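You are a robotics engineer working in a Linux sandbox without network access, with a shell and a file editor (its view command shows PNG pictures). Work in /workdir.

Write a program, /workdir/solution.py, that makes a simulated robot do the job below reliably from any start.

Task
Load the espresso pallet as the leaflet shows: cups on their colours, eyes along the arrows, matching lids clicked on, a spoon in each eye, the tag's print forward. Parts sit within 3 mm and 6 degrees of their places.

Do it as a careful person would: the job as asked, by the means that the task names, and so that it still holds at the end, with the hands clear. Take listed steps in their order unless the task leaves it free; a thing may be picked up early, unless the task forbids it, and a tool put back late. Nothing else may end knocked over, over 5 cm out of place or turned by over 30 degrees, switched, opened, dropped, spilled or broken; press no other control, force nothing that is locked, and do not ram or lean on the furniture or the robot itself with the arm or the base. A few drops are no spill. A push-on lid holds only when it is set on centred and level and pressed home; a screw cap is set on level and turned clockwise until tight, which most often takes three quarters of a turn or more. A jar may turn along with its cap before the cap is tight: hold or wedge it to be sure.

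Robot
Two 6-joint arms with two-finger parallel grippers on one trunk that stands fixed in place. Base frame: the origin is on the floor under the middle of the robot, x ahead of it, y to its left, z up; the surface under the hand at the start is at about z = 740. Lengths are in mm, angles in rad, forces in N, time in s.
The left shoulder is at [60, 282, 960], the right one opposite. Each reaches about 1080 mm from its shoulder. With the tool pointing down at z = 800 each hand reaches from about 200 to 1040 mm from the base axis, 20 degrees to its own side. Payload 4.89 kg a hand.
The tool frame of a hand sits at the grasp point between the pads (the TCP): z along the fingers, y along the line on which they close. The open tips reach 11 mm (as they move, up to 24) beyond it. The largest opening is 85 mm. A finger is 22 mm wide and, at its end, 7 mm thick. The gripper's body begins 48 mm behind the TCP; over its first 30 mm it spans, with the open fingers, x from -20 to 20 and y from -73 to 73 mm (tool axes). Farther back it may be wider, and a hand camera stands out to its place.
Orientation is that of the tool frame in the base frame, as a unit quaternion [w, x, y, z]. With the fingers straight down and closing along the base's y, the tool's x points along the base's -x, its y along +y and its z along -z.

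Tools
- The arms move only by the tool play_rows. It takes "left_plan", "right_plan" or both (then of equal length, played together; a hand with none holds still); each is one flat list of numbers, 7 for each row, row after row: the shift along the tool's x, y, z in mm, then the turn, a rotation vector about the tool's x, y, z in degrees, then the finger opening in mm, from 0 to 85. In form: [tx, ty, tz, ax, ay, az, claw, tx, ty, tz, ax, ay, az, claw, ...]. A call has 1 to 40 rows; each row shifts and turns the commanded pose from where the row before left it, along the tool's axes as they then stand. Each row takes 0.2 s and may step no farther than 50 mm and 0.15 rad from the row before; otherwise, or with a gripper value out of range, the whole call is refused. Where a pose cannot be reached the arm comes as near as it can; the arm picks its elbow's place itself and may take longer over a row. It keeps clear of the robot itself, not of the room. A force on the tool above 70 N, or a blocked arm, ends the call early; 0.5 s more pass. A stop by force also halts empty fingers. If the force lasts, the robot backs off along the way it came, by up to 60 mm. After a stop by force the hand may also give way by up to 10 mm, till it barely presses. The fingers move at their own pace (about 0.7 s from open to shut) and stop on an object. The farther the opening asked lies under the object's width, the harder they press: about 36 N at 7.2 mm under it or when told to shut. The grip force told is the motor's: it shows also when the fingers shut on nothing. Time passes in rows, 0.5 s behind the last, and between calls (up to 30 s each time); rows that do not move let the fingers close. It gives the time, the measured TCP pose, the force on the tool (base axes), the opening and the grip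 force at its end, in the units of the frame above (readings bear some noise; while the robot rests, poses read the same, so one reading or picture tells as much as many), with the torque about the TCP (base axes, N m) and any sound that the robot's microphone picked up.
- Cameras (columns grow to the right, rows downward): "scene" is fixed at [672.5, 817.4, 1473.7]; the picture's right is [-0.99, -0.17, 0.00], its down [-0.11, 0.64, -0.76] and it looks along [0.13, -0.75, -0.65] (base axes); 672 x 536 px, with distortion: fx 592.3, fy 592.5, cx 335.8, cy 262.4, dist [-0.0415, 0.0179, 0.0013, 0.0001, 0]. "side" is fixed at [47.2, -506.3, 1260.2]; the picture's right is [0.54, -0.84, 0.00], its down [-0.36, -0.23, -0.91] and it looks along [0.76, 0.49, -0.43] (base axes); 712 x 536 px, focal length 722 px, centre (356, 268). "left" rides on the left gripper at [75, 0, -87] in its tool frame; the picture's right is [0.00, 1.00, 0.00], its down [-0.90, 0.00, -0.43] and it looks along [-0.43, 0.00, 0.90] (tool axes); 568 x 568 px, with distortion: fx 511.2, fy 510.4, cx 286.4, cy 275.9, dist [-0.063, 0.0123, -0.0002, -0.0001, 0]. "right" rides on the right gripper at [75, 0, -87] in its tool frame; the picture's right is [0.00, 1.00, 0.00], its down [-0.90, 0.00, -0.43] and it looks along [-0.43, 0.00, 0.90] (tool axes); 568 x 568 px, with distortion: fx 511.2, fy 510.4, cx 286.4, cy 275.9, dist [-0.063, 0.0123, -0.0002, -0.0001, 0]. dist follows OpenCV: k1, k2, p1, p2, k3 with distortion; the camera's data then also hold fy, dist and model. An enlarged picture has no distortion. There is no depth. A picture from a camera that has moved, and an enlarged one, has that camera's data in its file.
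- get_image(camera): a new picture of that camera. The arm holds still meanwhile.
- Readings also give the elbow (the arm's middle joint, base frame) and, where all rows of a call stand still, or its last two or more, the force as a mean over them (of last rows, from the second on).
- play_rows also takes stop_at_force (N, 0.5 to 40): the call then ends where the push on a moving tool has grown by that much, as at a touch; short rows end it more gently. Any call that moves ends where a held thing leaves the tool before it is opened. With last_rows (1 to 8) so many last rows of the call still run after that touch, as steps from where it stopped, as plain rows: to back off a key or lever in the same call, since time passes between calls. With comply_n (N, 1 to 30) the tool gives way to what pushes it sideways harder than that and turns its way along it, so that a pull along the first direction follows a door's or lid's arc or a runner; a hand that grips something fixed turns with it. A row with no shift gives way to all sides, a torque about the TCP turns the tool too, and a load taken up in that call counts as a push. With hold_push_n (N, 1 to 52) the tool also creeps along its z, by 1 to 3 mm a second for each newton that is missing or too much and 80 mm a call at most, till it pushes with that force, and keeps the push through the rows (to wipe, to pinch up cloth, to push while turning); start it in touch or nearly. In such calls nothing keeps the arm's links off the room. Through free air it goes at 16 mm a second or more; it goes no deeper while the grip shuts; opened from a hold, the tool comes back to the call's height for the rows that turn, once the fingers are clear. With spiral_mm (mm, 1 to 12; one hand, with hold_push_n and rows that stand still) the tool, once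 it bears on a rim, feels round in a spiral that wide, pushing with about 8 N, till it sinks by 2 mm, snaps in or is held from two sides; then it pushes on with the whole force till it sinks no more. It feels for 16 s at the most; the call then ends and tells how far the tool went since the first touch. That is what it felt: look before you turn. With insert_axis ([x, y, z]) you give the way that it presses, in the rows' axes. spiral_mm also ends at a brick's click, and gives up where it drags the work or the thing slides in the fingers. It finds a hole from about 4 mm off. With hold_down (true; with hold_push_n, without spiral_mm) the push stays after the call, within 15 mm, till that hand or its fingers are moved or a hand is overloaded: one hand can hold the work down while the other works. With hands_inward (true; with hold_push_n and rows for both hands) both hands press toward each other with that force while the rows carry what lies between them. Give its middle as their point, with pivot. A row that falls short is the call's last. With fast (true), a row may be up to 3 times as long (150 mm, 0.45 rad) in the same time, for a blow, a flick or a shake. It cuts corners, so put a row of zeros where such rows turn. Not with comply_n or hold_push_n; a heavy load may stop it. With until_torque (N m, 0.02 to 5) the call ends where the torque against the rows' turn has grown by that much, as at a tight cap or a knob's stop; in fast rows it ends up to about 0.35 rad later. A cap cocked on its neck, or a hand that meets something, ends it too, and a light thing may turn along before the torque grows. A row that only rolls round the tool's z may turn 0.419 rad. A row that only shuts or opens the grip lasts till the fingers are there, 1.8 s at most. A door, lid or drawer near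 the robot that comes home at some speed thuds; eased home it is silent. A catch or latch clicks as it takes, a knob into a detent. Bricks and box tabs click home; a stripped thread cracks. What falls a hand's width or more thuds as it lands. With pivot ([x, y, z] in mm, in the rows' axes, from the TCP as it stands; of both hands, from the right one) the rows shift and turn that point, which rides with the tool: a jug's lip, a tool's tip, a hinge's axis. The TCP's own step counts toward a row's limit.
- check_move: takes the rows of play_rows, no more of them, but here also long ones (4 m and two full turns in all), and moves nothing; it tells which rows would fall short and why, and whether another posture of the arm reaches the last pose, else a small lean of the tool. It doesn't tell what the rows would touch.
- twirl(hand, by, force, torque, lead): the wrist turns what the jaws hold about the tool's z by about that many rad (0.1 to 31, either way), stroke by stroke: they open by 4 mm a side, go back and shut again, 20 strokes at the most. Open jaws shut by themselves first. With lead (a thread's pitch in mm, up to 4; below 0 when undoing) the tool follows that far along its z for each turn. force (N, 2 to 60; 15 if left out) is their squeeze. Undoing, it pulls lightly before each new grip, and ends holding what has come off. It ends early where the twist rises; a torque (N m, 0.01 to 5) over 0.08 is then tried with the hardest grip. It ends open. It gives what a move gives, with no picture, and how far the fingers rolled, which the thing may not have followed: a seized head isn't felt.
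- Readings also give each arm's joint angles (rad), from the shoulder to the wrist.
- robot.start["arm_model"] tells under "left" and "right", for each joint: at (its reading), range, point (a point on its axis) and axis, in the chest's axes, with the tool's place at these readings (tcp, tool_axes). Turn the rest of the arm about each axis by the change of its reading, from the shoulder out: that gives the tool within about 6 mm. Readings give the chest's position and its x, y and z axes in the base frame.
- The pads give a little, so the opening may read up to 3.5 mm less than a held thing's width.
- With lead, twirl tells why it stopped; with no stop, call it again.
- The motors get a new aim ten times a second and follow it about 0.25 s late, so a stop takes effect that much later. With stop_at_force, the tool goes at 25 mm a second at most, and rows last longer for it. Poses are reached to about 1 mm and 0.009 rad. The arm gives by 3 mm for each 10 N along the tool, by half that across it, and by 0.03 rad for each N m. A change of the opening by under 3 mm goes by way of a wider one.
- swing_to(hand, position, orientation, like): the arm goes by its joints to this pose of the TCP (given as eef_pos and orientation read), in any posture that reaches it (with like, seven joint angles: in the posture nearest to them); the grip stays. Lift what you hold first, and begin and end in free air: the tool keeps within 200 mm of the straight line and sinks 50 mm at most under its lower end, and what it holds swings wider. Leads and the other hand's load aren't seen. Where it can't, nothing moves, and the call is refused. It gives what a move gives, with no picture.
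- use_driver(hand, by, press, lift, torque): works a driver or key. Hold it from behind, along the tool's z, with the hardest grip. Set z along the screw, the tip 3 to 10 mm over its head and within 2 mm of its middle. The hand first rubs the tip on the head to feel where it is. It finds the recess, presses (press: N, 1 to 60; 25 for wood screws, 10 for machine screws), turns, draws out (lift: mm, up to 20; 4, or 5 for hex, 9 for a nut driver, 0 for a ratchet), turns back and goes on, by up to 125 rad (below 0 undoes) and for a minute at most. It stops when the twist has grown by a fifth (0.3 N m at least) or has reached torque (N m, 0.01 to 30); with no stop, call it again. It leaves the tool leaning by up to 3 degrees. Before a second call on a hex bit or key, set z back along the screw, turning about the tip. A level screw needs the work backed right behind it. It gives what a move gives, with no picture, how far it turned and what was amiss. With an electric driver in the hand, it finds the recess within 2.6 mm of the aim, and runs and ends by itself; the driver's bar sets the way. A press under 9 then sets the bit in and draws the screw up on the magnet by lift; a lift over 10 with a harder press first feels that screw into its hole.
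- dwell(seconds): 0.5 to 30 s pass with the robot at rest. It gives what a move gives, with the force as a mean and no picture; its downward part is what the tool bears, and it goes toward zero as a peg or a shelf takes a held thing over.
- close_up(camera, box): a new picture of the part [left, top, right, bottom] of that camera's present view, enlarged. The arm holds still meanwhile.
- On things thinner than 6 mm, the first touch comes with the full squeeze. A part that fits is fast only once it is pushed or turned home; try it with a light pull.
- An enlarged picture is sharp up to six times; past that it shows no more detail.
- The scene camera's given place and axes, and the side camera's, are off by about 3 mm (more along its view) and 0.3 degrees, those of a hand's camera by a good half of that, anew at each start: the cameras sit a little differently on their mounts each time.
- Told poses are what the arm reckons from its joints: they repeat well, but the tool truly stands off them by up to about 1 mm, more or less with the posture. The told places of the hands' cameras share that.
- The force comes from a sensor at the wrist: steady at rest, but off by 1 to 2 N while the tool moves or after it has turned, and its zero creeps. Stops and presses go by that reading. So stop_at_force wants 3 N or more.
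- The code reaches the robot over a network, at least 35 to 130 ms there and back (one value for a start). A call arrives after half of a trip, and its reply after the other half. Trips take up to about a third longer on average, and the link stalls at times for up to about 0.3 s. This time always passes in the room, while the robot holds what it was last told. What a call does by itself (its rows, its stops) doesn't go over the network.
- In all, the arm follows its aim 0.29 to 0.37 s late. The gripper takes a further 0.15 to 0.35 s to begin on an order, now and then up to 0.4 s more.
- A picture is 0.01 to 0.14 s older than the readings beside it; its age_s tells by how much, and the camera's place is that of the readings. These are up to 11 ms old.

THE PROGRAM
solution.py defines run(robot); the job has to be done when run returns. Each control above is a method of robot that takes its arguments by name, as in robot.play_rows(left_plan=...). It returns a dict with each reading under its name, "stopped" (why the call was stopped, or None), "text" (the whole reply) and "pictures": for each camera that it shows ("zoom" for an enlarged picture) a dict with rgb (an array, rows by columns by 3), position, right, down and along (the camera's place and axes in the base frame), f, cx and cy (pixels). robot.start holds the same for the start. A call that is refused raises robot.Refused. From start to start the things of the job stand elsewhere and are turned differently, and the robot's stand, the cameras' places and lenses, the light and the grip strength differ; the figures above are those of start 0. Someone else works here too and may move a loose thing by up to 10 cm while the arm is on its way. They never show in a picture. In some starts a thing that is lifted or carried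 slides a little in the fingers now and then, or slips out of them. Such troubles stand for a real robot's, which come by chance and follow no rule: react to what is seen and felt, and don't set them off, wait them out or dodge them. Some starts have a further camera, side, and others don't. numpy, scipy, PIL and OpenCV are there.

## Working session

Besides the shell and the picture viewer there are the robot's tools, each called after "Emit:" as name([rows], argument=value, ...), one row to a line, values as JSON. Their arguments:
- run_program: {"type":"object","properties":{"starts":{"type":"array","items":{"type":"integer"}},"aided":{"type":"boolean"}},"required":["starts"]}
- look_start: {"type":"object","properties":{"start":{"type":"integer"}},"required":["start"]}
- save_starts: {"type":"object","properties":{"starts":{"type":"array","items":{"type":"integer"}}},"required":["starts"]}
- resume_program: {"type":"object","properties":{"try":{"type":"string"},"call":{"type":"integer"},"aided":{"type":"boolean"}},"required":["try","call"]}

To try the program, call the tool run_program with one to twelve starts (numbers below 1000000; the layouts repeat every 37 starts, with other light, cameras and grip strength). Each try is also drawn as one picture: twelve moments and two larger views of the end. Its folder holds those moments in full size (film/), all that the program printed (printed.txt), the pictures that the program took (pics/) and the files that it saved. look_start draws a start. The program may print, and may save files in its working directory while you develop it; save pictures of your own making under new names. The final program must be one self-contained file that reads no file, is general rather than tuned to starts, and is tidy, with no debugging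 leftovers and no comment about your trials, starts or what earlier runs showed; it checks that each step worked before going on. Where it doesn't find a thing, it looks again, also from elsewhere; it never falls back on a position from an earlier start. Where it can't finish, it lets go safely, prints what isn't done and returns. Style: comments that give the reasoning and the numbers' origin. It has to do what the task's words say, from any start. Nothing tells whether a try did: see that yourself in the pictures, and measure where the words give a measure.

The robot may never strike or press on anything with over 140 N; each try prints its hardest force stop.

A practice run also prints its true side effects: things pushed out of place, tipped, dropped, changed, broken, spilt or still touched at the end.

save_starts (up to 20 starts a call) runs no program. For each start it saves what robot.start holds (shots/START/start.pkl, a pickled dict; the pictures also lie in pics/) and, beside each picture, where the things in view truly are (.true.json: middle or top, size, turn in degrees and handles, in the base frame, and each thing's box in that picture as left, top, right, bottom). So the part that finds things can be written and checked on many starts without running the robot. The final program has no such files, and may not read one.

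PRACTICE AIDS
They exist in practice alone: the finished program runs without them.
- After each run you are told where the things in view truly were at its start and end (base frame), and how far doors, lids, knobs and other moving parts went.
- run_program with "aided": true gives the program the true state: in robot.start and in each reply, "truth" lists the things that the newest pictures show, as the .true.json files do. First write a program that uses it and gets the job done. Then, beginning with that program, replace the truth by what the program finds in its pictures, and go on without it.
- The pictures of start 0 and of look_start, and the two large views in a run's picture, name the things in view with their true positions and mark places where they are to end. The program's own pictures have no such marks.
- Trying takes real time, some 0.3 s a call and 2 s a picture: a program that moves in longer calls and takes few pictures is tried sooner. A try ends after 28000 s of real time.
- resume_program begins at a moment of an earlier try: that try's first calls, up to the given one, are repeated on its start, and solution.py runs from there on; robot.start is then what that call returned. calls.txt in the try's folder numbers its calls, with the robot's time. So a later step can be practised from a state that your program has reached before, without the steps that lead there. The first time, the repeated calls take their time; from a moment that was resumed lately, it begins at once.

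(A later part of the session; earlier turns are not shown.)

```bash
cd /workdir && sed -n 230,444p dev/p4_finding.py
```

```text
    for yaw in yaws:
        share, count = support(view, eye_outline, frame @ turn(Z, yaw), own, others, reach)
        evidence.append((share - 0.42) * count)
    frame = frame @ turn(Z, yaws[int(np.argmax(evidence))])
    found, share, count = fit(view, eye_outline, frame, [0.2, 0.2, 0.4, 0, 0, 4], 1.5,
                              own=own, others=others, axes=frame)
    return frame @ turn(Z, heading(inv(frame) @ found)), share > 0.6 and count >= 12


def other_way_up(view, frame, others):
    """Whether a lid lies the other way up than this: only its top has a dot, a third as bright."""
    slant = angle(apply(inv(frame), view.eye), Z)
    facing = frame if slant < 90 else frame @ UPTURN["lid"]
    around, span = apply(facing, circle(9, LID_DOT, 12)), np.arange(-3, 3.1, 0.5)
    if 55 < slant < 125 or not view.shows(around, others).all():
        return False
    darkest = view.colours(apply(facing, grid(span, span, [LID_DOT]))).max(1).min()
    return (darkest < 0.6 * np.median(view.colours(around).max(1))) != (slant < 90)


def spot_on_cups(view, bench, lid):
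    """The pose of a lid that lies on one of the cups, or None."""
    others = bench.obstacles(lid)
    for cup in bench.cups.values():
        if cup.frame is not None and tilt(cup.frame) < 10:
            frame, share = refit(view, lid, cup.frame @ shift(0, 0, LID_SEAT + 3),
                                 [5, 5, 3, 8, 8, 0], 7, others)
            if share > 0.5 and not other_way_up(view, frame, others):
                return frame
    return None


def fit_lidded(view, cup, lid, others):
    """The pose of a cup in its ring with its lid on, and whether its eye was seen.

    The lid hides most of the cup, so the lid gives the place and the eye the turn.
    """
    frame, share = refit(view, lid, cup.frame @ shift(0, 0, LID_SEAT), [2, 2, 1, 0, 0, 0], 4, others)
    if share < 0.4:
        return cup.frame, False
    return turn_to_eye(view, frame @ shift(0, 0, -LID_SEAT), others + lid.solids(frame),
                       np.arange(-15, 15.1, 1.5))


def fit_pallet(view, bench, others):
    """The pallet as this view has it. Errors of arm and camera cancel in one view."""
    found, share, count = fit(view, pallet_outline, bench.pallet, [2, 2, 0, 0, 0, 0.15], 3,
                              own=PALLET, others=others)
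    return found if share > 0.4 and count >= 25 else bench.pallet


def seat_error(view, bench, part):
    """What takes a view's errors out of a placed part's pose: it is measured against its seat."""
    if part.kind in ("cup", "tag"):
        return bench.pallet @ inv(fit_pallet(view, bench, bench.loose_solids()))
    cup, lid = bench.cups[part.colour], bench.lids[part.colour]
    return cup.frame @ inv(fit_lidded(view, cup, lid, bench.obstacles(cup, lid))[0])


def see_eye(view, bench, colour, more=()):
    """The pose of a lidded cup, refined so as to suit its eye rather than its lid."""
    cup, lid = bench.cups[colour], bench.lids[colour]
    others = bench.obstacles(cup, lid) + list(more)
    frame, seen = fit_lidded(view, cup, lid, others)
    found, _, _ = fit(view, eye_outline, frame, [0.4, 0.4, 0, 0, 0, 1], 0.8,
                      own=SHAPES["cup"], others=others + lid.solids())
    return found if seen else frame, seen


def in_slot(view, bench, spoon, frame, more=()):
    """A spoon's pose moved to where this view has the holder or the eye that goes with it."""
    place = min((bench.pallet @ place for place in SPOON_PLACES),
                key=lambda place: length((place - frame)[:3, 3]))
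    if length((place - frame)[:3, 3]) < 10:
        slot, share, _ = fit(view, holder_outline, place, [1.5, 1.5, 0.5, 0, 0, 0.3], 2,
                             others=bench.loose_solids() + list(more))
        slot = slot if share > 0.5 else place
    else:
        place, = bench.goals(spoon)
        slot = see_eye(view, bench, spoon.colour, more)[0] @ SPOON_SEAT
    return slot @ turn(Z, heading(inv(place) @ frame))


def see_tag(view, bench):
    """Fit the standing tag. The pallet's slot is so wide that it may tip by 8 degrees in it."""
    tag, others = bench.tag, bench.obstacles(bench.tag)
    if bench.misfit(tag)[0] > 10:
        return refit(view, tag, tag.frame, [1.5, 1.5, 0.5, 1, 1, 2], 3, others)
    # It tips about the slot's half height.
    pivot, slot = 5 * Z, fit_pallet(view, bench, bench.loose_solids()) @ SLOT_PLACE
    fits = [fit(view, tag_outline, slot @ pose(pivot) @ turn(Y, lean) @ pose(-pivot),
                [0.6, 1.2, 0.3, 0.5, 2, 1.5], 2, pivot, others=others) for lean in (0, -8, 8)]
    return max(fits, key=lambda result: result[1])[:2]


# ---------------------------------------------------------------- finding what has fallen

# A spoon lies on a face or, tipped 7 degrees by its bowl, on its edge. The tag lies or stands.
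FALLEN = {"spoon": [turn(X, 88), turn(X, 83) @ turn(Z, 90)], "tag": [turn(Y, 90), np.eye(4)]}


def strange_edges(view, bench, part):
    """The directions of all edges that the known bench doesn't explain, as doubled angles.

    Doubling makes light on dark and dark on light the same: steel shows as either.
    """
    root = np.sqrt(view.image + 0.01)
    slope = (cv2.Sobel(root, -1, 1, 0) + 1j * cv2.Sobel(root, -1, 0, 1)) / 4
    field = (slope ** 2).sum(-1)
    field /= np.abs(field) + 0.03 ** 2
    known = view.cover(view.fingers + bench.fittings + bench.stand() + bench.loose_solids(part))
    for floor in bench.floors:
        for points, *_ in box_edges(floor, view.eye, "any", 10):
            ahead = points[view.local(points)[:, 2] > 50]
            cv2.polylines(known, [np.int32(view.project(ahead))], False, 1)
    scale = view.scale(view.on_level(view.centre, bench.pallet[2, 3]))
    field *= 1 - grown(known, 2 * scale)
    return cv2.GaussianBlur(np.float32(np.dstack([field.real, field.imag])), (0, 0), 0.6 * scale)


def best_edges(view, field, part, frame, play):
    """As best_overlap, for a part without a colour: how well its outline lies along the edges.

    An edge that runs on past the part's ends is a shadow's or the table's, and counts against.
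    """
    middle = apply(frame, MIDDLES[part.kind])
    half, centre = int(105 * view.scale(middle)), np.round(view.project(middle))
    edges = part_outline(part, frame)(apply(inv(frame), view.eye))
    points, tangents = (np.vstack([edge[k] for edge in edges]) for k in range(2))
    pattern = np.zeros((2 * half + 1, 2 * half + 1, 2), np.float32)
    for step, weight in ((0, 1), (-62, -0.5), (62, -0.5)):
        placed = frame @ pose(step * (Z if part.kind == "spoon" else Y))
        pixels = view.project(apply(placed, points))
        along = unit(view.project(apply(placed, points + 0.2 * tangents)) - pixels) @ (1, 1j)
        doubled = -weight * along ** 2 / len(along)
        columns, rows = np.clip(np.round(pixels - centre + half).astype(int), 0, 2 * half).T
        np.add.at(pattern, (rows, columns), np.column_stack([doubled.real, doubled.imag]))
    scores = cv2.matchTemplate(window(field, centre, half + int(play * view.scale(middle))),
                               pattern, cv2.TM_CCORR)
    return best_spot(view, scores, frame, middle)


def spot_fallen(view, bench, part, points):
    """Search 50 mm round each point for a spoon or the tag: how sure the best find is, its pose."""
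    field, middle = strange_edges(view, bench, part), MIDDLES[part.kind]
    others, best = bench.obstacles(part), (0.0, None)
    for point in points:
        for attitude in FALLEN[part.kind]:
            height = bench.level(point) - apply(attitude, skin(part.kind) - middle)[:, 2].min()
            frames = [shift(*point[:2], height) @ turn(Z, yaw) @ attitude @ inv(pose(middle))
                      for yaw in range(0, 360 if part.kind == "spoon" else 180, 6)]
            score, frame = max((best_edges(view, field, part, frame, 50) for frame in frames),
                               key=lambda match: match[0])
            if score > 0.15:
                frame, share = refit(view, part, frame, [4, 4, 8, 10, 10, 6], 3, others)
                sure = share * best_edges(view, field, part, frame, 1)[0]
                best = max(best, (sure, frame), key=lambda find: find[0])
    return best


def refind_fallen(view, bench, part):
    """Fit a fallen part anew. The last picture left its distance and its slope open."""
    field, others = strange_edges(view, bench, part), bench.obstacles(part)
    sight = aligned(np.eye(4), part.middle() - part.seen_from)
    finds = []
    for farther in (0, -8, 8, -18, 18):
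        for roll in (0, 90, 270) if part.kind == "spoon" else (0,):
            start = pose(farther * sight[:3, 2]) @ part.frame @ turn(Z, roll)
            frame, share = refit(view, part, start, [1, 1, 6, 10, 10, 2], 5, others, sight)
            # Nothing lies under the table's top or the board's; the plate stands on feet.
            if all(floor.distance(apply(frame, MIDDLES[part.kind])) > -3 for floor in bench.floors[:2]):
                finds.append((share * best_edges(view, field, part, frame, 1)[0], frame))
    return max(finds, key=lambda find: find[0], default=(0.0, None))


def read_tag(view, frame):
    """A fallen tag's pose with its faces and its top told apart by the print.

    The upper line is the longer one. A tag that shows its blank back has fallen forward.
    """
    if apply(inv(frame), view.eye)[0] > 0:
        frame = frame @ turn(Z, 180)
    points = grid([-1.5], np.arange(-21, 21.1, 0.5), np.arange(4, 32.1, 0.5))
    grey = view.colours(apply(frame, points)).min(1)
    ink = grey > 1.25 * np.median(grey) + 0.05
    ends = ink & (np.abs(points[:, 1]) > 13)
    if ends.mean() > 0.012 and 0.04 < ink.mean() < 0.35:
        upright = points[ends, 2].mean() > points[ink, 2].mean()
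    else:
        frame = frame @ turn(Z, 180)
        upright = frame[2, 2] > frame[0, 2] / 2
    return frame if upright else frame @ UPTURN["tag"]


def see_offered(view, part, tool, grip):
    """Fit a part in the other hand, which could hardly see how it slopes or which way it faces."""
    fingers = [solid.at(tool) for solid in finger_solids(grip.width)]
    tips = tool @ shift(0, 0, tip_depth(grip.width))
    starts = [tips @ turn(Y, slope) @ inv(tips) @ tool @ inv(grip.tool) @ turn(Z, flip)
              for slope in (0, -7, 7) for flip in ((0, 180) if part.kind == "spoon" else (0,))]
    return max((refit(view, part, start, [1.5, 1.5, 3, 2, 5, 1], 4, fingers, tool) for start in starts),
               key=lambda find: find[1])


def best_side(bench, part, first_eye):
    """From which side, in degrees round it, a second look shows the most of a fallen part."""
    points, middle = apply(part.frame, skin(part.kind)), part.middle()
    way = middle - SHOULDER * (1, np.sign(middle[1]), 1)

    def worth(aside):
        eye = middle + apply(turn(Z, np.degrees(np.arctan2(way[1], way[0])) + aside), (-110, 0, 190))
        hidden = np.any([solid.hides(points, eye) for solid in bench.obstacles(part)], 0)
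        return min(angle(eye - middle, first_eye - middle), 25) / 25 - 2 * hidden.mean() - abs(aside) / 500

    return max((0, 40, -40, 80, -80), key=worth)
```

```bash
cd /workdir && cat dev/p5_planning.py
```

```text
# ---------------------------------------------------------------- the arms

SIDES = {"left": 1, "right": -1}
SHOULDER = np.array([60.0, 420.0, 960.0])
UPPER_ARM, FOREARM, WRIST_OFFSET, WRIST_LINK, TOOL_LENGTH = 425.0, 392.0, 134.0, 100.0, 242.0


def arm_axes(side, azimuth, pitch):
    """The arm plane's outward direction, its inward normal, and the wrist link's direction."""
    c, s = np.cos(azimuth)[..., None], np.sin(azimuth)[..., None]
    out = c * X + s * Y
    pitch = np.asarray(pitch)[..., None]
    return out, side * (s * X - c * Y), np.cos(pitch) * out - np.sin(pitch) * Z


def posture(side, tools):
    """Azimuth, shoulder, elbow, wrist pitch, swing and roll for tool poses, with the elbow up."""
    x, z = tools[..., :3, 0], tools[..., :3, 2]
    wrist = tools[..., :3, 3] - TOOL_LENGTH * z - SHOULDER * (1, side, 1)
    span = np.maximum(length(wrist[..., :2]), WRIST_OFFSET)
    azimuth = np.arctan2(wrist[..., 1], wrist[..., 0]) + side * np.arcsin(WRIST_OFFSET / span)
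    out, inward, _ = arm_axes(side, azimuth, 0)
    pitch = np.arctan2(-(z * out).sum(-1), -z[..., 2])
    link = arm_axes(side, azimuth, pitch)[2]
    joint = wrist - WRIST_LINK * link
    far, high = (joint * out).sum(-1), joint[..., 2]
    bend = (far ** 2 + high ** 2 - UPPER_ARM ** 2 - FOREARM ** 2) / (2 * UPPER_ARM * FOREARM)
    elbow = np.arccos(np.clip(bend, -1, 1))
    shoulder = np.arctan2(far, high) - np.arctan2(FOREARM * np.sin(elbow),
                                                  UPPER_ARM + FOREARM * np.cos(elbow))
    swing = np.arccos(np.clip((z * inward).sum(-1), -1, 1))
    roll = np.arctan2((np.cross(x, link) * z).sum(-1), -(link * x).sum(-1))
    return np.stack([azimuth, shoulder, elbow, pitch, swing, roll], -1)


def skeleton(side, joints):
    """The tool pose of one posture, and balls (x, y, z, radius) over forearm and wrist."""
    azimuth, shoulder, elbow, pitch, swing, roll = joints
    out, inward, link = arm_axes(side, azimuth, pitch)
    bend = SHOULDER * (1, side, 1) + UPPER_ARM * (np.sin(shoulder) * out + np.cos(shoulder) * Z)
    end = bend + FOREARM * (np.sin(shoulder + elbow) * out + np.cos(shoulder + elbow) * Z)
    joint = end + WRIST_OFFSET * inward
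    wrist = joint + WRIST_LINK * link
    z = np.cos(swing) * inward - np.sin(swing) * (np.sin(pitch) * out + np.cos(pitch) * Z)
    x = -np.cos(roll) * link - np.sin(roll) * np.cross(z, link)
    centres = [bend, (bend + 3 * end) / 4, end, (end + joint) / 2, joint, joint - 30 * link, wrist]
    return (pose(wrist + TOOL_LENGTH * z, np.column_stack([x, np.cross(z, x), z])),
            np.column_stack([centres, np.full(len(centres), 62.0)]))


def strain(side, tools):
    """How awkward tool poses are for an arm; infinite near a joint's end or a singular pose."""
    azimuth, _, elbow, _, swing, roll = np.moveaxis(posture(side, tools), -1, 0)
    lean = np.degrees(np.arccos(np.clip(-tools[..., 2, 2], -1, 1)))
    # The roll ends at 3.05 rad, and with the elbow at 0.3 rad only 9 mm of reach are left.
    fine = ((elbow > 0.3) & (elbow < 2.6) & (np.abs(swing - np.pi / 2) < 1.1)
            & (np.abs(roll) < 2.95) & (np.abs(azimuth) < 1.3) & (lean < 67))
    cost = ((lean / 35) ** 2 + (np.maximum(lean - 54, 0) / 4) ** 2
            + (np.maximum(0.65 - elbow, 0) / 0.3) ** 2 + 0.03 * roll ** 2 + 0.3 * azimuth ** 2)
    return np.where(fine, cost, np.inf)


def raised(tool, height):
    return shift(0, 0, height) @ tool


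def within_reach(side, tool):
    """The pose, drawn toward the shoulder as far as it takes to leave the elbow bent."""
    while (joints := posture(side, tool))[2] < 0.3:
        tool = pose(-3 * arm_axes(side, joints[0], 0)[0] - 0.5 * Z) @ tool
    return tool


# ---------------------------------------------------------------- room to move

def surface_points(solid, spacing=7.0):
    if solid.radii:
        heights = np.linspace(solid.low[2], solid.high[2], 5)
        points = np.vstack([circle(solid.radius(z), z, 20) for z in heights])
    else:
        points = grid(*(np.linspace(a, b, int(np.ceil((b - a) / spacing)) + 1)
                        for a, b in zip(solid.low, solid.high)))
    return apply(solid.frame, points)


def as_balls(points, radius=0.0):
    return np.column_stack([points, np.full(len(points), radius)])


@functools.lru_cache(None)
def hand_balls(opening):
    """The hand as balls in the tool frame: fingers, links, palm, body, cable box and camera."""
    fingers = [surface_points(solid, spacing)
               for solid, spacing in zip(finger_solids(opening), (8, 10, 17) * 2)]
    return np.vstack([as_balls(np.vstack(fingers)),
                      as_balls(grid([0], np.linspace(-52, 52, 7), [-68, -88]), 22),
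                      as_balls(grid([0], [0], [-110, -140, -170, -200]), 44),
                      [(-36, 0, -101, 28), (52, 0, -108, 20), (80, 0, -99, 28)]])


def placed(frame, balls):
    return np.column_stack([apply(frame, balls[:, :3]), balls[:, 3]])


def arm_balls(side, tool, opening, load=None):
    """The whole arm's balls in the base frame; load holds more of them in the tool frame."""
    balls = hand_balls(round(opening))
    balls = balls if load is None else np.vstack([balls, load])
    return np.vstack([placed(tool, balls), skeleton(side, posture(side, tool))[1]])


def rest_pose(side):
    """Where a hand waits: drawn back, and on the right clear of the wall."""
    return shift(*((300, 350) if side > 0 else (330, -305)), 1040) @ DOWN


@functools.lru_cache(None)
def resting_arm(side):
    """An arm at its rest as an obstacle, with 20 mm to spare."""
    balls = arm_balls(side, rest_pose(side), 85)
    return [Ball(*ball) for ball in balls[balls[:, 3] > 0] + (0, 0, 0, 20)]


def as_solids(balls, tool, opening):
    """A hand or a whole arm as an obstacle to the other."""
    return ([Ball(*ball) for ball in balls if ball[3] > 0]
            + [solid.at(tool) for solid in finger_solids(opening)])


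def clearance(balls, solids, enough=25.0):
    """The least gap between balls and solids, up to enough."""
    least = enough
    for solid in solids:
        near = balls[length(balls[:, :3] - solid.centre) - balls[:, 3] < solid.reach + least]
        if len(near):
            least = min(least, (solid.distance(near[:, :3]) - near[:, 3]).min())
    return least


def route(side, start, end, opening, load, solids, floor, via=()):
    """Tool poses from start to end: straight up, across by the joints, straight down.

    The way across is the lowest that clears the solids and keeps everything above floor. Points
    in via bend it sideways.
    """
    near = length((end - start)[:2, 3]) < 25 and length(rotation_vector(inv(start) @ end)) < 0.3
    corners = np.array([start[:3, 3], *via, end[:3, 3]])[:, :2]
    run = np.concatenate([[0], np.cumsum(length(np.diff(corners, axis=0)))])
    best = 3, None
    for level in min(start[2, 3], end[2, 3]) + np.arange(0, 330, 15):
        a, b = (posture(side, within_reach(side, raised(tool, max(level - tool[2, 3], 0))))
                for tool in (start, end))
        # Every other pose becomes a row, which may be 50 mm and 0.15 rad long.
        rows = int(max(np.hypot(run[-1], (end - start)[2, 3]) / 40, np.abs(b - a).max() / 0.12)) + 1
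        shares = np.linspace(0, 1, 2 * rows + 1)
        way = np.array([skeleton(side, a + share * (b - a))[0] for share in shares])
        if len(via):
            way[1:-1, :2, 3] = np.transpose([np.interp(shares[1:-1] * run[-1], run, values)
                                             for values in corners.T])
        way = [within_reach(side, tool) for tool in way]
        balls = np.vstack([arm_balls(side, tool, opening, load) for tool in way])
        gap = clearance(balls, solids)
        if near and gap > 2:
            return [end, end]
        gap = min(gap, (balls[:, 2] - balls[:, 3]).min() - floor)
        if gap > best[0]:
            # The arm lags and would cut the corners, so it waits a row at each.
            best = gap, way[:1] + way[::2] + way[-1:] + [end]
        if gap >= 14:
            break
    return best[1]


def viewpoints(side, target, distance, pitch, aside=0):
    """Tool poses that look at a point, the best first; aside walks round it, in degrees."""
    way = target - SHOULDER * (1, side, 1)
    azimuth = np.degrees(np.arctan2(way[1], way[0]))
    # The fingers fill the picture's lower corners, so the target goes 4 degrees above its middle.
    sight = inv(CAMERA @ turn(X, 4) @ shift(0, 0, distance))
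    options = [(more + abs(round_) / 2, turn(Z, azimuth + aside + round_) @ turn(Y, -pitch - more))
               for more in range(0, 50, 5) for round_ in (0, -20, 20, -40, 40)]
    tools = [pose(target) @ rotation @ DOWN @ pose(rotation=CAMERA[:3, :3])
             @ turn(X, 4) @ sight for _, rotation in sorted(options, key=lambda pair: pair[0])]
    return [tool for tool in tools if strain(side, tool) < 4]


# ---------------------------------------------------------------- grips

# Grips are approached from this far above, which also draws a spoon out of its 44 mm holder.
HOVER = 54.0
# The lid leaves the fingers no room to take a spoon all the way: it slides the last bit alone.
DROP = {"spoon": 17.0}
# A grip: the tool's pose in the part's frame, the part's width, the opening to come with, what the
# grip costs, and the gap that it keeps to other things. Sight and arm err by about 1 mm each.
Grip = collections.namedtuple("Grip", "tool width opening cost gap", defaults=(0, 2.4))
Move = collections.namedtuple("Move", "hand grip end final")


def pinch(azimuth, pitch, top, depth, width, opening, cost=0.0):
    """A grip across a part's axis at height top, whose pads reach at most depth below that.

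    The hand is pitched about the line on which it closes. The contact then moves toward the
    pad's lower corner, so as to stay 7 mm or more inside both of the edges that meet there.
    """
    c, s = np.cos(np.radians(pitch)), abs(np.sin(np.radians(pitch)))
    if abs(pitch) <= 60:
        from_side = min(11, max(11 - 4 * abs(pitch) / 45, depth / (c + s)))
        from_tip = (depth - from_side * s) / c
    else:
        from_side, from_tip = min(depth, 11), 11
    contact = shift(np.sign(pitch) * (11 - from_side), 0, tip_depth(width) - from_tip)
    tool = turn(Z, azimuth) @ shift(0, 0, top) @ turn(Y, -pitch) @ DOWN @ inv(contact)
    return Grip(tool, width, opening, cost)


def both_ways(*pitches):
    return (0,) + pitches + tuple(-pitch for pitch in pitches)


GRIPS = {
    # By the rim: 9 mm deep passes over the eye, 16 mm deep leaves more room for error. The steep
    # pitches are for a cup that lies on its side.
    "cup": [pinch(azimuth, pitch, CUP_HEIGHT, depth, 2 * CUP_RIM, 72, cost)
            for azimuth in ALL_ROUND for depth, cost in ((16, 0), (9.2, 0.6))
            for pitch in both_ways(10, 20, 30, 38, 45, 68, 83, 98, 113)],
    # By the skirt, with the pads 1.5 mm over the lid's lower edge, or more where it leans.
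    "lid": [pinch(azimuth, pitch, LID_SKIRT, depth, 2 * LID_RADIUS, 76, cost)
            for azimuth in ALL_ROUND for depth, cost in ((9, 0), (7, 0.8))
            for pitch in both_ways(8, 16, 24, 32, 40)],
    "spoon": [pinch(azimuth, pitch, 70, 21.5, 4.8, 20)
              for azimuth in (0, 180) for pitch in both_ways(5, 10, 15, 20, 25, 30, 35, 40)],
    "tag": [pinch(azimuth, pitch, 36, 20, 50, 66)
            for azimuth in (0, 180) for pitch in both_ways(10, 20, 30, 40)]}


def upturned(kind, grips):
    return [grip._replace(tool=UPTURN[kind] @ grip.tool) for grip in grips]


# For a part that is hemmed in or stands on its head: fingers that open only 4 mm a side, grips on a
# lying cup's waist and on its foot, and grips on a lid from its edge or its hollow side.
RESCUE_GRIPS = {
    "cup": [grip._replace(opening=62) for grip in GRIPS["cup"]]
    + [pinch(azimuth, pitch, 27, 11, 47.5, 57, 1)
       for azimuth in ALL_ROUND for pitch in (68, 83, 98, 113, -68, -83, -98, -113)]
    + upturned("cup", [pinch(azimuth, pitch, CUP_HEIGHT, 19, 42, 54)
                       for azimuth in ALL_ROUND for pitch in both_ways(15, 30, 45, 55)]),
    "lid": [grip._replace(opening=68) for grip in GRIPS["lid"]]
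    + [pinch(azimuth, pitch, LID_SKIRT / 2, 11, 2 * LID_RADIUS, 68, 1)
       for azimuth in ALL_ROUND for pitch in (70, 90, 110, -70, -90, -110)]
    + upturned("lid", [pinch(azimuth, pitch, LID_SKIRT, 11, 2 * LID_RADIUS, 68)
                       for azimuth in ALL_ROUND for pitch in both_ways(15, 30, 45, 60)])}
RESCUE_GRIPS = {kind: [grip._replace(gap=0.3) for grip in grips]
                for kind, grips in RESCUE_GRIPS.items()}


def effort(bench, side, tools):
    """What it costs an arm to stand at tool poses and above them."""
    return (np.maximum(strain(side, tools), strain(side, raised(tools, HOVER)))
            + bench.wariness(side, tools))


def crowding(bench, part, frame, hand, grip, obstacles, slack=0.0):
    """The cost of how near a grip and its approach come to things; infinite if they may touch."""
    least = grip.gap - slack
    shut, opened = (arm_balls(SIDES[hand], frame @ grip.tool, opening)
                    for opening in (grip.width, grip.opening))
    if clearance(np.vstack([shut, opened]), bench.floors, 1) < least / 3:
        return np.inf
    balls = np.vstack([shut] + [opened + (0, 0, height, 0) for height in (0, 10, 22, 36, HOVER)])
    if part.kind == "cup":
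        # An eye that hasn't been seen may be anywhere round the band.
        eye = [EYE, EYE_NECK] if part.eye_seen else [cone((42, EYE_TOP), (45, 45))]
        obstacles = obstacles + [solid.at(frame) for solid in eye]
    gap = clearance(balls, obstacles + resting_arm(-SIDES[hand]), 9)
    return np.inf if gap < least else ((9 - gap) / 5) ** 2


def cheapest_way(costs, goal_count):
    """The (place, choice) pairs of the cheapest way from place 0 to a goal, in up to five moves.

    costs holds what each choice of hand and grip costs at each place: start, goals, stops.
    """
    places = np.arange(len(costs))
    to_go = np.where((places > 0) & (places <= goal_count), 0, np.inf)
    stages, best, least = [], None, np.inf
    # One more move counts as much as two rather awkward grips.
    while len(stages) < 5 and least > 4 * (len(stages) + 1):
        ends = costs + to_go[:, None]
        totals = costs + ends.min(0) + 4
        stages.append((totals.argmin(1), ends.argmin(0)))
        if totals[0].min() < least:
            best, least = list(stages), totals[0].min()
        to_go = np.where(places > goal_count, totals.min(1), np.inf)
    way, place = [], 0
    for choice_at, end_of in reversed(best or []):
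        choice = choice_at[place]
        way += [(place, choice), (end_of[choice], choice)]
        place = end_of[choice]
    return way


def first_move(bench, part, start, grips, held):
    """The first move on a part's way from start to its place with these grips, or None.

    Reach is worked out for every choice at once. Room is slow to work out, so that is done only
    for the way that leads so far, and what is untested counts for more as the search goes on.
    """
    choices = [(hand, grip) for hand in SIDES for grip in grips]
    goals, stops = bench.goals(part), bench.stops(part, start)
    frames = [start] + [raised(goal, DROP.get(part.kind, 0)) for goal in goals] + stops
    tools = np.array([grip.tool for grip in grips])
    costs = np.array([np.concatenate([effort(bench, side, frame @ tools) for side in SIDES.values()])
                      for frame in frames]) + [grip.cost for _, grip in choices]
    untested, surcharge, obstacles = np.isfinite(costs), 0.0, bench.obstacles(part)
    if held:
        costs[0] = [0 if hand == held[0] and grip is held[1] else np.inf for hand, grip in choices]
        untested[0] = False
    while way := cheapest_way(costs + surcharge * untested, len(goals)):
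        if not any(untested[pair] for pair in way):
            place, choice = way[1]
            return Move(*choices[choice], frames[place], len(way) == 2)
        for place, choice in (pair for pair in way if untested[pair]):
            costs[place, choice] += crowding(bench, part, frames[place], *choices[choice], obstacles)
            untested[place, choice] = False
            if np.isinf(costs[place, choice]):
                break
        else:
            surcharge += 0.03
    return None


def plan_move(bench, part, start, held=None):
    """As first_move, with the usual grips if they do. held is the hand and grip that have it."""
    for grips in (GRIPS, RESCUE_GRIPS):
        if part.kind in grips:
            choice = grips[part.kind] + [held[1]] if held else grips[part.kind]
            if move := first_move(bench, part, start, choice, held):
                return move
    return None


def plan_press(bench, lid):
    """The best hand and tool pose for pressing on the middle of a lid with shut fingers."""
    presses = [Grip(turn(Z, azimuth) @ shift(0, 0, LID_DOT) @ turn(Y, -pitch) @ DOWN
                    @ shift(-11 * np.sign(pitch), 0, -tip_depth(0)), 0, 0)
               for azimuth in range(0, 360, 45) for pitch in both_ways(15, 30, 40)]
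    options = [(effort(bench, side, lid.frame @ press.tool)
                + crowding(bench, lid, lid.frame, hand, press, bench.obstacles(lid)), hand, press.tool)
               for hand, side in SIDES.items() for press in presses]
    return min(options, key=lambda option: option[0])[1:]


# ---------------------------------------------------------------- taking up what has fallen

# Grips on a fallen part: where the pads' middle goes, the line they close on, the width and the
# cost. The cheap ones leave the part's top to the other hand; the rest only get it into the open.
FloorGrip = collections.namedtuple("FloorGrip", "point axis width cost")
FLOOR_GRIPS = {
    "spoon": [FloorGrip(z * Z, X, 6, cost) for z, cost in ((29, 0), (21, 0.5), (10, 1))]
    + [FloorGrip(57 * Z, X, 19, 4), FloorGrip(35 * Z, Z, 70, 5)],
    "tag": [FloorGrip(z * Z, Y, 50, cost) for z, cost in ((0, 0), (-5, 1), (18, 4), (38, 4.5))]
    + [FloorGrip(18 * Z + y * Y, Z, 36, 4.5) for y in (0, -25, 25)]}


def floor_grip(bench, part, where, yaw, pitch):
    """A grip from above on a fallen part, with the tips down on what it lies on."""
    point, line = apply(part.frame, where.point), part.frame[:3, :3] @ where.axis
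    if part.kind == "spoon" and where.axis is X:
        line = np.cross(Z, part.frame[:3, 2])
    opening, tip = where.width + 11, tip_depth(where.width)
    tool = (pose(point) @ turn(Z, np.degrees(np.arctan2(-line[0], line[1])) + yaw)
            @ turn(Y, -pitch) @ DOWN @ shift(-7 * np.sign(pitch), 0, -tip))
    corners = apply(tool, grid([-11, 11], [-opening / 2 - 7, opening / 2 + 7], [tip]))
    rise = max((bench.level(corners) + 1 - corners[:, 2]).max(), -16)
    cost = where.cost + abs(pitch) / 8 + 0.5 * (yaw % 180 > 0)
    # Two pictures give the part's height to about 5 mm. Tips any higher would close over it.
    if rise > 9 or abs(unit(line)[2]) > 0.5:
        cost = np.inf
    return Grip(inv(part.frame) @ raised(tool, rise), where.width, opening, cost)


def plan_floor_grip(bench, part):
    """The best hand for a floor grip with the grip's place, yaw and pitch; None if none has room."""
    best, obstacles = (np.inf, None), bench.obstacles(part)
    for where in FLOOR_GRIPS[part.kind]:
        # The closing pads turn a thin handle that lies askew between them.
        for yaw in (0, 180, 12, 192, -12, 168) if where.width < 10 else (0, 180):
            for pitch in both_ways(15, 30):
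                grip = floor_grip(bench, part, where, yaw, pitch)
                tool = part.frame @ grip.tool
                for hand, side in SIDES.items():
                    cost = grip.cost + effort(bench, side, tool)
                    if cost < best[0]:
                        cost += crowding(bench, part, part.frame, hand, grip, obstacles)
                        best = min(best, (cost, (hand, where, yaw, pitch)), key=lambda pair: pair[0])
    return best[1]


def squared(tool, point, axis):
    """A grip as the closing pads leave it: centred on a point and along an axis of the part."""
    turned = tool @ turn(X, -90)
    way = axis if axis @ tool[:3, 1] > 0 else -axis
    tool = aligned(turned, way, apply(inv(turned), point)) @ turn(X, 90)
    return tool @ shift(0, apply(inv(tool), point)[1], 0)


# How far back along its fingers a hand waits before a hand-over and withdraws after it.
STAND_OFF = 120.0


def backed(tool, distance):
    return tool @ shift(0, 0, -distance)


def hands_clear(grip, other):
    """Whether two grips on one part leave each other room, also while the hands come and go."""
    balls = np.vstack([placed(backed(other.tool, back), hand_balls(other.opening)) for back in (0, 30, 60)])
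    tools = [backed(grip.tool, back) for back in (0, 30, 60)]
    return all(clearance(balls, as_solids(placed(tool, hand_balls(grip.opening)), tool, grip.opening)) > 2
               for tool in tools)


def plan_meeting(bench, part, hand, grip):
    """Where a hand best passes a part to the other: its tool pose and the other's grip, or None.

    Neither hand can point sideways, so they lean 45 degrees each and form a V.
    """
    side, options = SIDES[hand], []
    # Over open board, should the part fall again.
    places = np.vstack([grid([-130], np.arange(-100, 151, 50), [125]), grid([-50, 0], [-200, 200], [125])])
    vees = np.array([bench.pallet @ pose(place) @ turn(Z, yaw) @ turn(Y, -pitch)
                     for place in places for yaw in range(-45, 46, 15) for pitch in (0, 15)])
    for other in GRIPS[part.kind]:
        mine, theirs = grip.tool[:3, 2], other.tool[:3, 2]
        if theirs[2] < -0.999 and 60 < angle(mine, theirs) < 110 and hands_clear(grip, other):
            up, left = -unit(mine + theirs), side * unit(theirs - mine)
            frames = vees @ inv(pose(MIDDLES[part.kind], np.column_stack([np.cross(left, up), left, up])))
            costs = sum(strain(side, backed(frames @ grip.tool, back))
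                        + strain(-side, backed(frames @ other.tool, back)) for back in (0, STAND_OFF))
            options += [(cost, frame, other) for cost, frame in zip(costs, frames) if np.isfinite(cost)]
    for _, frame, other in sorted(options, key=lambda option: option[0]):
        balls = np.vstack([arm_balls(whose, backed(frame @ hold.tool, back), hold.opening)
                           for whose, hold in ((side, grip), (-side, other)) for back in (0, STAND_OFF)])
        if clearance(balls, bench.obstacles(part) + bench.floors) > 20:
            return frame @ grip.tool, other
    return None
```

```bash
cd /workdir && sed -n 1,400p dev/p6_acting.py
```

```text
# ---------------------------------------------------------------- moving an arm

class Setback(Exception):
    """A step didn't work; the part is looked at again and the step is repeated."""


class Arm:
    """One arm with its camera. aim is the commanded pose, from which all rows are counted."""

    def __init__(self, robot, hand):
        self.robot, self.hand, self.side = robot, hand, SIDES[hand]
        self.reading, self.claw = robot.start, 85.0
        self.aim = self.measured()
        self.mount, self.mount_share = np.eye(4), 0.6
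        self.calibrate(robot.start["pictures"][hand])
        self.rest = rest_pose(self.side)
        self.part = self.grip = None
        self.snapped = False

    def calibrate(self, picture):
        """Keep the camera's mount from the picture that has shown the open fingertips best."""
        if self.width() > 84.5 and self.mount_share < 0.93:
            share, mount = camera_mount(picture)
            if share > self.mount_share:
                self.mount, self.mount_share = mount, share

    def measured(self):
        w, x, y, z = self.reading[self.hand + "_orientation"]
        return pose(self.reading[self.hand + "_eef_pos"],
                    Rotation.from_quat([x, y, z, w]).as_matrix())

    def resting(self):
        return length((self.aim - self.rest)[:3, 3]) < 30

    def width(self):
        return self.reading[self.hand + "_width"]

    def holds(self):
        """Whether the part is between the fingers; the pads may give by 3.5 mm."""
        return self.part is not None and (
            max(self.grip.width - 3.6, 0.8) < self.width() < self.grip.width + 2.5)

    def play(self, tools, claw=None, step=46.0, **options):
        """Go through these poses in rows of at most step mm. Tells whether a touch ended it."""
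        self.claw = self.claw if claw is None else claw
        poses = [self.aim]
        for tool in tools:
            last, change = poses[-1], inv(poses[-1]) @ tool
            count = int(max(length(change[:3, 3]) / step, length(rotation_vector(change)) / 0.145))
            poses += [blend(last, tool, (k + 1) / (count + 1)) for k in range(count + 1)]
        for first in range(0, len(poses) - 1, 40):
            batch = poses[first:first + 41]
            changes = [inv(a) @ b for a, b in zip(batch, batch[1:])]
            rows = [float(value) for change in changes for value in (
                *change[:3, 3], *np.degrees(rotation_vector(change)), self.claw)]
            try:
                self.reading = self.robot.play_rows(**{self.hand + "_plan": rows}, **options)
            except self.robot.Refused as why:
                raise Setback(why) from why
            self.aim = batch[-1]
            self.snapped |= "snap" in self.reading.get("heard", "")
            if why := self.reading["stopped"]:
                self.aim = self.measured()
                if "as much as was asked" not in why:
                    raise Setback(why)
                # After a touch the aim lies on the row's line, as far along as the tool got.
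                way = unit(batch[-1][:3, 3] - batch[0][:3, 3])
                self.aim = pose(way * (way @ (self.aim - batch[0])[:3, 3])) @ batch[0]
                return True
        return False

    def lag(self):
        """What to add to an aim: friction keeps the joints up to 3 mm behind, alike nearby."""
        return self.aim @ inv(self.measured())

    def reach(self, tool):
        """Go to a pose nearby, in free air, to within 0.3 mm."""
        for _ in range(3):
            self.play([self.lag() @ tool], step=15)
            if length(apply(inv(tool) @ self.measured(), 50 * Z) - 50 * Z) < 0.3:
                break

    def lower(self, tool, force, slowly=5.0):
        """Go on down to a pose, the last mm slowly, till a touch. Gives the height that is left."""
        above = self.measured()[2, 3] - tool[2, 3]
        heights = np.concatenate([np.arange(above - 4.5, slowly, -4.5), np.arange(slowly, -0.1, -1)])
        self.play([self.lag() @ raised(tool, height) for height in heights[heights < max(above, 0.5)]],
                  stop_at_force=force)
        return self.measured()[2, 3] - tool[2, 3]

    def ease(self):
        """Stop pressing down, but stay in place."""
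        self.play([raised(self.aim, (self.measured() - self.aim)[2, 3])])

    def wrench(self):
        return np.array([self.reading[self.hand + name]
                         for name in ("_wrist_force", "_wrist_torque")], float)

    def set_claw(self, claw):
        self.play([self.aim], claw)

    def look(self, point=None, size=None):
        """A new picture; with a point, an enlarged one of size mm round it."""
        if point is None:
            picture = self.robot.get_image(camera=self.hand)["pictures"][self.hand]
            self.calibrate(picture)
        else:
            lens = self.robot.start["pictures"][self.hand]
            p = apply(inv(self.aim @ CAMERA), point)
            half, side = lens["f"] * size / 2 / p[2], len(lens["rgb"])
            centre = np.clip(lens["f"] * p[:2] / p[2] + (lens["cx"], lens["cy"]), half, side - half)
            box = [int(value) for value in np.clip([*(centre - half), *(centre + half)], 0, side)]
            picture = self.robot.close_up(camera=self.hand, box=box)["pictures"]["zoom"]
        return View(picture, min(self.width(), 85), self.mount)


# ---------------------------------------------------------------- the job

# Where to look for cups and lids, in the pallet's frame: the usual places first.
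SURVEY = [(-105, 240), (95, 310), (-105, -240), (95, -310), (-130, 0), (-80, 430), (-80, -430),
          (220, 400), (220, -400), (110, 90), (110, -90)]
# Where to look for a fallen spoon or tag: all round the pallet.
FALL_SURVEY = [(-140, 0), (-120, 220), (-120, -220), (50, 170), (50, -170), (150, 0), (0, 380),
               (0, -380)]
# A toppled cup takes up to five moves, and each of them may have to be tried again.
MOST_TRIES = 18


class Job:
    def __init__(self, robot):
        self.arms = {hand: Arm(robot, hand) for hand in SIDES}
        self.bench = None

    # ---- getting about

    def other(self, arm):
        return self.arms["right" if arm.hand == "left" else "left"]

    def travel(self, arm, tool, claw=None, meet=False):
        """Take a hand to a pose by a free way. The other goes to its rest, unless they meet."""
        other = self.other(arm)
        if not meet and tool is not arm.rest and not other.resting():
            self.travel(other, other.rest)
        solids = as_solids(arm_balls(other.side, other.aim, other.claw), other.aim, other.claw)
        if self.bench:
            solids += self.bench.obstacles(arm.part) + self.bench.floors
        load = arm.part and as_balls(apply(inv(arm.grip.tool), skin(arm.part.kind)))
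        opening = arm.grip.width if arm.part else max(arm.width(), claw or 0)
        # What could fall between the loaded cups isn't carried over them: no hand fits down there.
        small = arm.part and arm.part.kind in ("lid", "spoon")
        via = self.bench.way_round(arm.aim[:3, 3], tool[:3, 3]) if small else ()
        # A cup on the board is 70 mm tall. Staying above that also clears one that has been moved.
        way = route(arm.side, arm.aim, tool, min(opening, 85), load, solids,
                    PLATE_HEIGHT + TABLE_TOP + 70, via)
        if way is None:
            raise Setback("there is no free way for the hand")
        arm.play(way, claw)
        if length((arm.measured() - tool)[:3, 3]) > 12:
            arm.aim = arm.measured()
            raise Setback("the hand fell short of its pose")

    def approach(self, arm, tool, height, claw=None):
        """Go to stand above a pose, and note it: should the step fail again, plans will avoid it."""
        self.bench.tried.append((arm.side, tool))
        self.travel(arm, raised(tool, height), claw)

    def view_of(self, point, distance, pitch, aside=0):
        """Look at a point with the arm that is better placed for it."""
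        solids = self.bench.obstacles() + self.bench.floors if self.bench else []
        # An arm that is out already keeps the work up to 60 mm across the middle.
        for arm in sorted(self.arms.values(), key=lambda arm: 120 * arm.resting() - arm.side * point[1]):
            for tool in viewpoints(arm.side, point, distance, pitch, aside):
                if clearance(arm_balls(arm.side, tool, 85), solids) > 20:
                    self.travel(arm, tool, 85)
                    return arm.look()
        raise Setback("the place can't be looked at")

    # ---- finding

    def find_bench(self):
        for x, y in ((850, 0), (750, 250), (750, -250), (1000, 200), (1000, -200), (650, 0)):
            pallet = find_pallet(self.view_of(np.array([x, y, PLATE_HEIGHT]), 620, 12))
            if pallet is not None:
                break
        else:
            raise Setback("the pallet isn't to be seen")
        bench = Bench(pallet)
        for aside in (0, 15, -15):
            view = self.view_of(apply(pallet, (250, 0, 70)), 700, 32, aside)
            bench.leaflet = find_leaflet(view, bench)
            if bench.leaflet is not None:
                break
        else:
            raise Setback("the leaflet's stand isn't to be seen")
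        self.bench = bench
        closer = find_pallet(self.view_of(apply(pallet, (-15, 0, 0)), 330, 0))
        self.bench = Bench(pallet if closer is None else closer)
        self.bench.leaflet = bench.leaflet

    def search(self, first=()):
        """Look for all cups and lids whose places are unknown: at the first places, then all over."""
        bench = self.bench
        best = {part: 0.33 for part in bench.parts if part.kind in ATTITUDES and part.frame is None}
        places = [*first, *(apply(bench.pallet, (x, y, 0)) for x, y in SURVEY)]
        for aside in (0, 35, -35):
            for place in places:
                # True finds score 0.4 to 0.95, the cloths and half-hidden parts less than 0.5.
                if all(sure > (0.52 if aside == 0 else 0.33) for sure in best.values()):
                    return
                with contextlib.suppress(Setback):
                    view = self.view_of(place, 480, 18, aside)
                    for colour in {part.colour for part in best}:
                        for sure, part, frame in spot(view, bench, colour):
                            if sure > best.get(part, 1):
                                best[part], part.frame, part.eye_seen = sure, frame, False

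    def search_fallen(self, part):
        """Look for a spoon or the tag: where it was lost, then farther off and from other sides."""
        bench, others = self.bench, self.bench.obstacles(part)
        places = sorted((apply(bench.pallet, (x, y, 0)) for x, y in FALL_SURVEY),
                        key=lambda place: length(place - part.last))
        looks = [(part.last, 0, 0), (part.last, 30, 50), (part.last, 30, -50)] + [
            (place, pitch, aside) for pitch, aside in ((0, 0), (30, 50), (30, -50)) for place in places]
        for place, pitch, aside in looks:
            view = self.view_of(place, 320, pitch, aside)
            # True finds score 0.3 to 0.9 and shadows up to 0.35, so a second picture decides.
            sure, frame = spot_fallen(view, bench, part, place + grid([0, -90, 90], [0, -90, 90], [0]))
            finds = [(sure, frame, view.eye)]
            # It may also just have dropped into a slot.
            for slot in bench.goals(part) + bench.stops(part, None):
                if part.missed is None or length(slot[:3, 3] - part.missed) > 5:
                    frame, share = refit(view, part, slot, [1, 1, 0.5, 1, 1, 2], 2, others)
                    finds.append((share - 0.42, frame, None))
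            for sure, frame, eye in sorted(finds, key=lambda find: -find[0])[:2]:
                if sure > 0.27:
                    part.frame, part.seen_from = frame, eye
                    aside = best_side(bench, part, view.eye)
                    if self.track(self.view_of(part.middle(), 220, 30, aside), part):
                        return

    def track(self, view, part):
        """Bring a part's pose up to date from a near picture. Tells whether it is still there."""
        bench, others = self.bench, self.bench.obstacles(part)
        if part.seen_from is not None:
            share, frame = refind_fallen(view, bench, part)
            part.seen_from = view.eye
            if part.kind == "tag" and share > 0:
                frame = read_tag(view, frame)
        elif part.kind == "spoon":
            # It shows little but its edge, so its slot tells best where it is.
            frame, share = refit(view, part, in_slot(view, bench, part, part.frame),
                                 [0.1, 0.3, 0.5, 0.5, 0.2, 2], 2, others)
        elif part.kind == "tag":
            frame, share = see_tag(view, bench)
        else:
            frame, share = settle(view, bench, part, part.frame, others)
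        if share < 0.42 and part.kind in ATTITUDES:
            finds = [find for find in spot(view, bench, part.colour) if find[1] is part]
            share, _, frame = max(finds, key=lambda find: find[0], default=(0, None, None))
            part.eye_seen = False
        # In its slot a spoon or the tag is near dark edges, which part of any outline finds.
        if share < (0.35 if part.kind in ATTITUDES else 0.42 if part.seen_from is None else 0.26):
            part.missed = part.frame[:3, 3]
            part.lose()
            return False
        if part.kind == "cup":
            turned, seen = turn_to_eye(view, frame, others)
            if seen or not part.eye_seen:
                frame, part.eye_seen = turned, seen
        elif part.kind == "lid" and other_way_up(view, frame, others):
            frame, _ = settle(view, bench, part, frame @ UPTURN["lid"], others)
        part.frame = frame
        if bench.misfit(part)[0] < 10 and (part.clicked or part.kind != "lid"):
            part.frame = seat_error(view, bench, part) @ frame
        return True

    def inspect(self, view, part):
        if not self.track(view, part):
            raise Setback("it isn't where it was put")

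    def locate(self, part):
        """Make sure that a part's pose is known, and for a cup try to see its eye."""
        over_cups = apply(self.bench.pallet, (10, 0, LID_SEAT))
        if (part.frame is None and part.kind == "lid" and part.last is not None
                and length((part.last - over_cups)[:2]) < 160):
            part.frame = spot_on_cups(self.view_of(over_cups, 280, 15), self.bench, part)
        if part.frame is None and part.kind in FALLEN:
            self.search_fallen(part)
        elif part.frame is None:
            self.search([] if part.last is None else [part.last])
        for aside in (0, 60):
            if part.frame is not None and part.kind == "cup" and not part.eye_seen:
                self.track(self.view_of(part.middle(), 230, 0, aside), part)
        if part.frame is None:
            # The whole bench has been searched from three sides; twice more is enough.
            part.tries += MOST_TRIES // 3
            raise Setback("it isn't to be seen")

    # ---- picking and placing

    def plan(self, part):
        # A spoon has 17 degrees of play in its holder, so the fingers may twist it a little.
        for twist in (0, 11, -11) if part.kind == "spoon" else (0,):
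            start = part.frame @ turn(Z, twist)
            if move := plan_move(self.bench, part, start):
                return move, turn(Z, twist)
        # Only a nearer picture can change this, so a few more tries are enough.
        part.tries += MOST_TRIES // 6
        self.track(self.view_of(part.middle(), 230, 10), part)
        raise Setback("no grip leads to its place")

    def pick(self, part):
        """Take a part, after a last look from right above it. Gives the planned move."""
        move, twist = self.plan(part)
        arm, grip, planned = self.arms[move.hand], move.grip, part.frame
        self.approach(arm, planned @ twist @ grip.tool, HOVER, grip.opening)
        if not self.track(arm.look(), part):
            raise Setback("it is no longer where it was")
        frame = part.frame @ twist
        tool, change = frame @ grip.tool, inv(planned) @ part.frame
        if (length(change[:3, 3]) > 12 or length(rotation_vector(change)) > 0.2
                or posture(arm.side, tool)[2] < 0.2 or np.isinf(crowding(
                    self.bench, part, frame, arm.hand, grip, self.bench.obstacles(part), 1.4))):
            raise Setback("it lies otherwise than it seemed")
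        arm.play([arm.lag() @ raised(tool, HOVER - 14)])
        if arm.lower(tool, 6, slowly=2) > 2.5:
            raise Setback("the fingers met something")
        arm.set_claw(0)
        self.lift(arm, part, grip)
        return move

    def lift(self, arm, part, grip, step=(0, 0, 0)):
        """Check that the shut fingers hold the part, and that they still do once it is lifted."""
        frame, arm.part, arm.grip = part.frame, part, grip
        part.lose()
        if not arm.holds():
            part.missed = frame[:3, 3]
            raise Setback("the fingers missed it")
        arm.play([pose(step) @ raised(arm.aim, height) for height in (2, HOVER)[not any(step):]], step=20)
        if not arm.holds():
            part.frame = frame
            raise Setback("it slipped out as it was lifted")
        part.missed = part.seen_from = None

    def pick_up(self, part):
        """Take up a fallen spoon or tag. It is only 2 to 3 mm thick, so the tips feel for the floor."""
        bench = self.bench
        choice = plan_floor_grip(bench, part)
        if choice is None:
            raise Setback("the fingers have no room where it lies")
        arm, where, grip = self.arms[choice[0]], choice[1], floor_grip(bench, part, *choice[1:])
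        planned = part.frame @ grip.tool
        self.approach(arm, planned, HOVER, grip.opening)
        if not self.track(arm.look(), part):
            raise Setback("it is no longer where it was")
        grip = floor_grip(bench, part, *choice[1:])
        tool = part.frame @ grip.tool
        change = inv(planned) @ tool
        if (length(change[:3, 3]) > 15 or length(rotation_vector(change)) > 0.25 or np.isinf(
                grip.cost + crowding(bench, part, part.frame, arm.hand, grip, bench.obstacles(part), 1.4))):
            raise Setback("it lies otherwise than it seemed")
        arm.play([arm.lag() @ raised(tool, height) for height in (HOVER - 14, 18)], step=20)
        # The tips move forward as they close.
        closing = tip_depth(grip.width) - tip_depth(grip.opening)
        if arm.lower(raised(tool, -4 - closing), 3, slowly=7) > 8:
            raise Setback("the fingers met something")
        # Tips that hit so low an edge at full speed may ride up on it.
        arm.play([raised(arm.aim, closing - 1)], grip.width + 3)
        arm.set_claw(0)
        # A spoon that lies on its edge is less than half as wide.
        on_edge = part.kind == "spoon" and 0.8 < arm.width() < 0.5 * grip.width
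        tool = squared(inv(part.frame) @ arm.measured(), where.point, Y if on_edge else where.axis)
        self.lift(arm, part, grip._replace(tool=tool, width=round(arm.width()) if on_edge else grip.width),
                  bench.way_out(part))

    def hand_over(self, giver):
        """Pass a part to the other hand, which takes it by its top as it would take it standing."""
        part, taker = giver.part, self.other(giver)
        self.measure_hold(giver.look(), giver)
        plan = plan_meeting(self.bench, part, giver.hand, giver.grip)
        if plan is None:
            return self.set_aside(giver)
        tool, grip = plan
        self.travel(giver, tool)
        held = giver.measured() @ inv(giver.grip.tool)
        self.travel(taker, backed(held @ grip.tool, STAND_OFF), grip.opening, meet=True)
        try:
            taker.play([backed(held @ grip.tool, 45)], step=25)
            view = taker.look(apply(held, MIDDLES[part.kind]), 100)
            frame, share = see_offered(view, part, giver.measured(), giver.grip)
            giver.grip = giver.grip._replace(tool=inv(frame) @ giver.measured())
            grip = min((other for other in GRIPS[part.kind]),
                       key=lambda other: length(rotation_vector(inv(view.tool) @ frame @ other.tool)))
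            if share < 0.4 or not hands_clear(giver.grip, grip):
                raise Setback("it isn't held out as it seemed")
            taker.reach(backed(frame @ grip.tool, 30))
            if taker.play([taker.lag() @ frame @ grip.tool], step=4, stop_at_force=5):
                raise Setback("the other hand met something")
            taker.set_claw(0)
```

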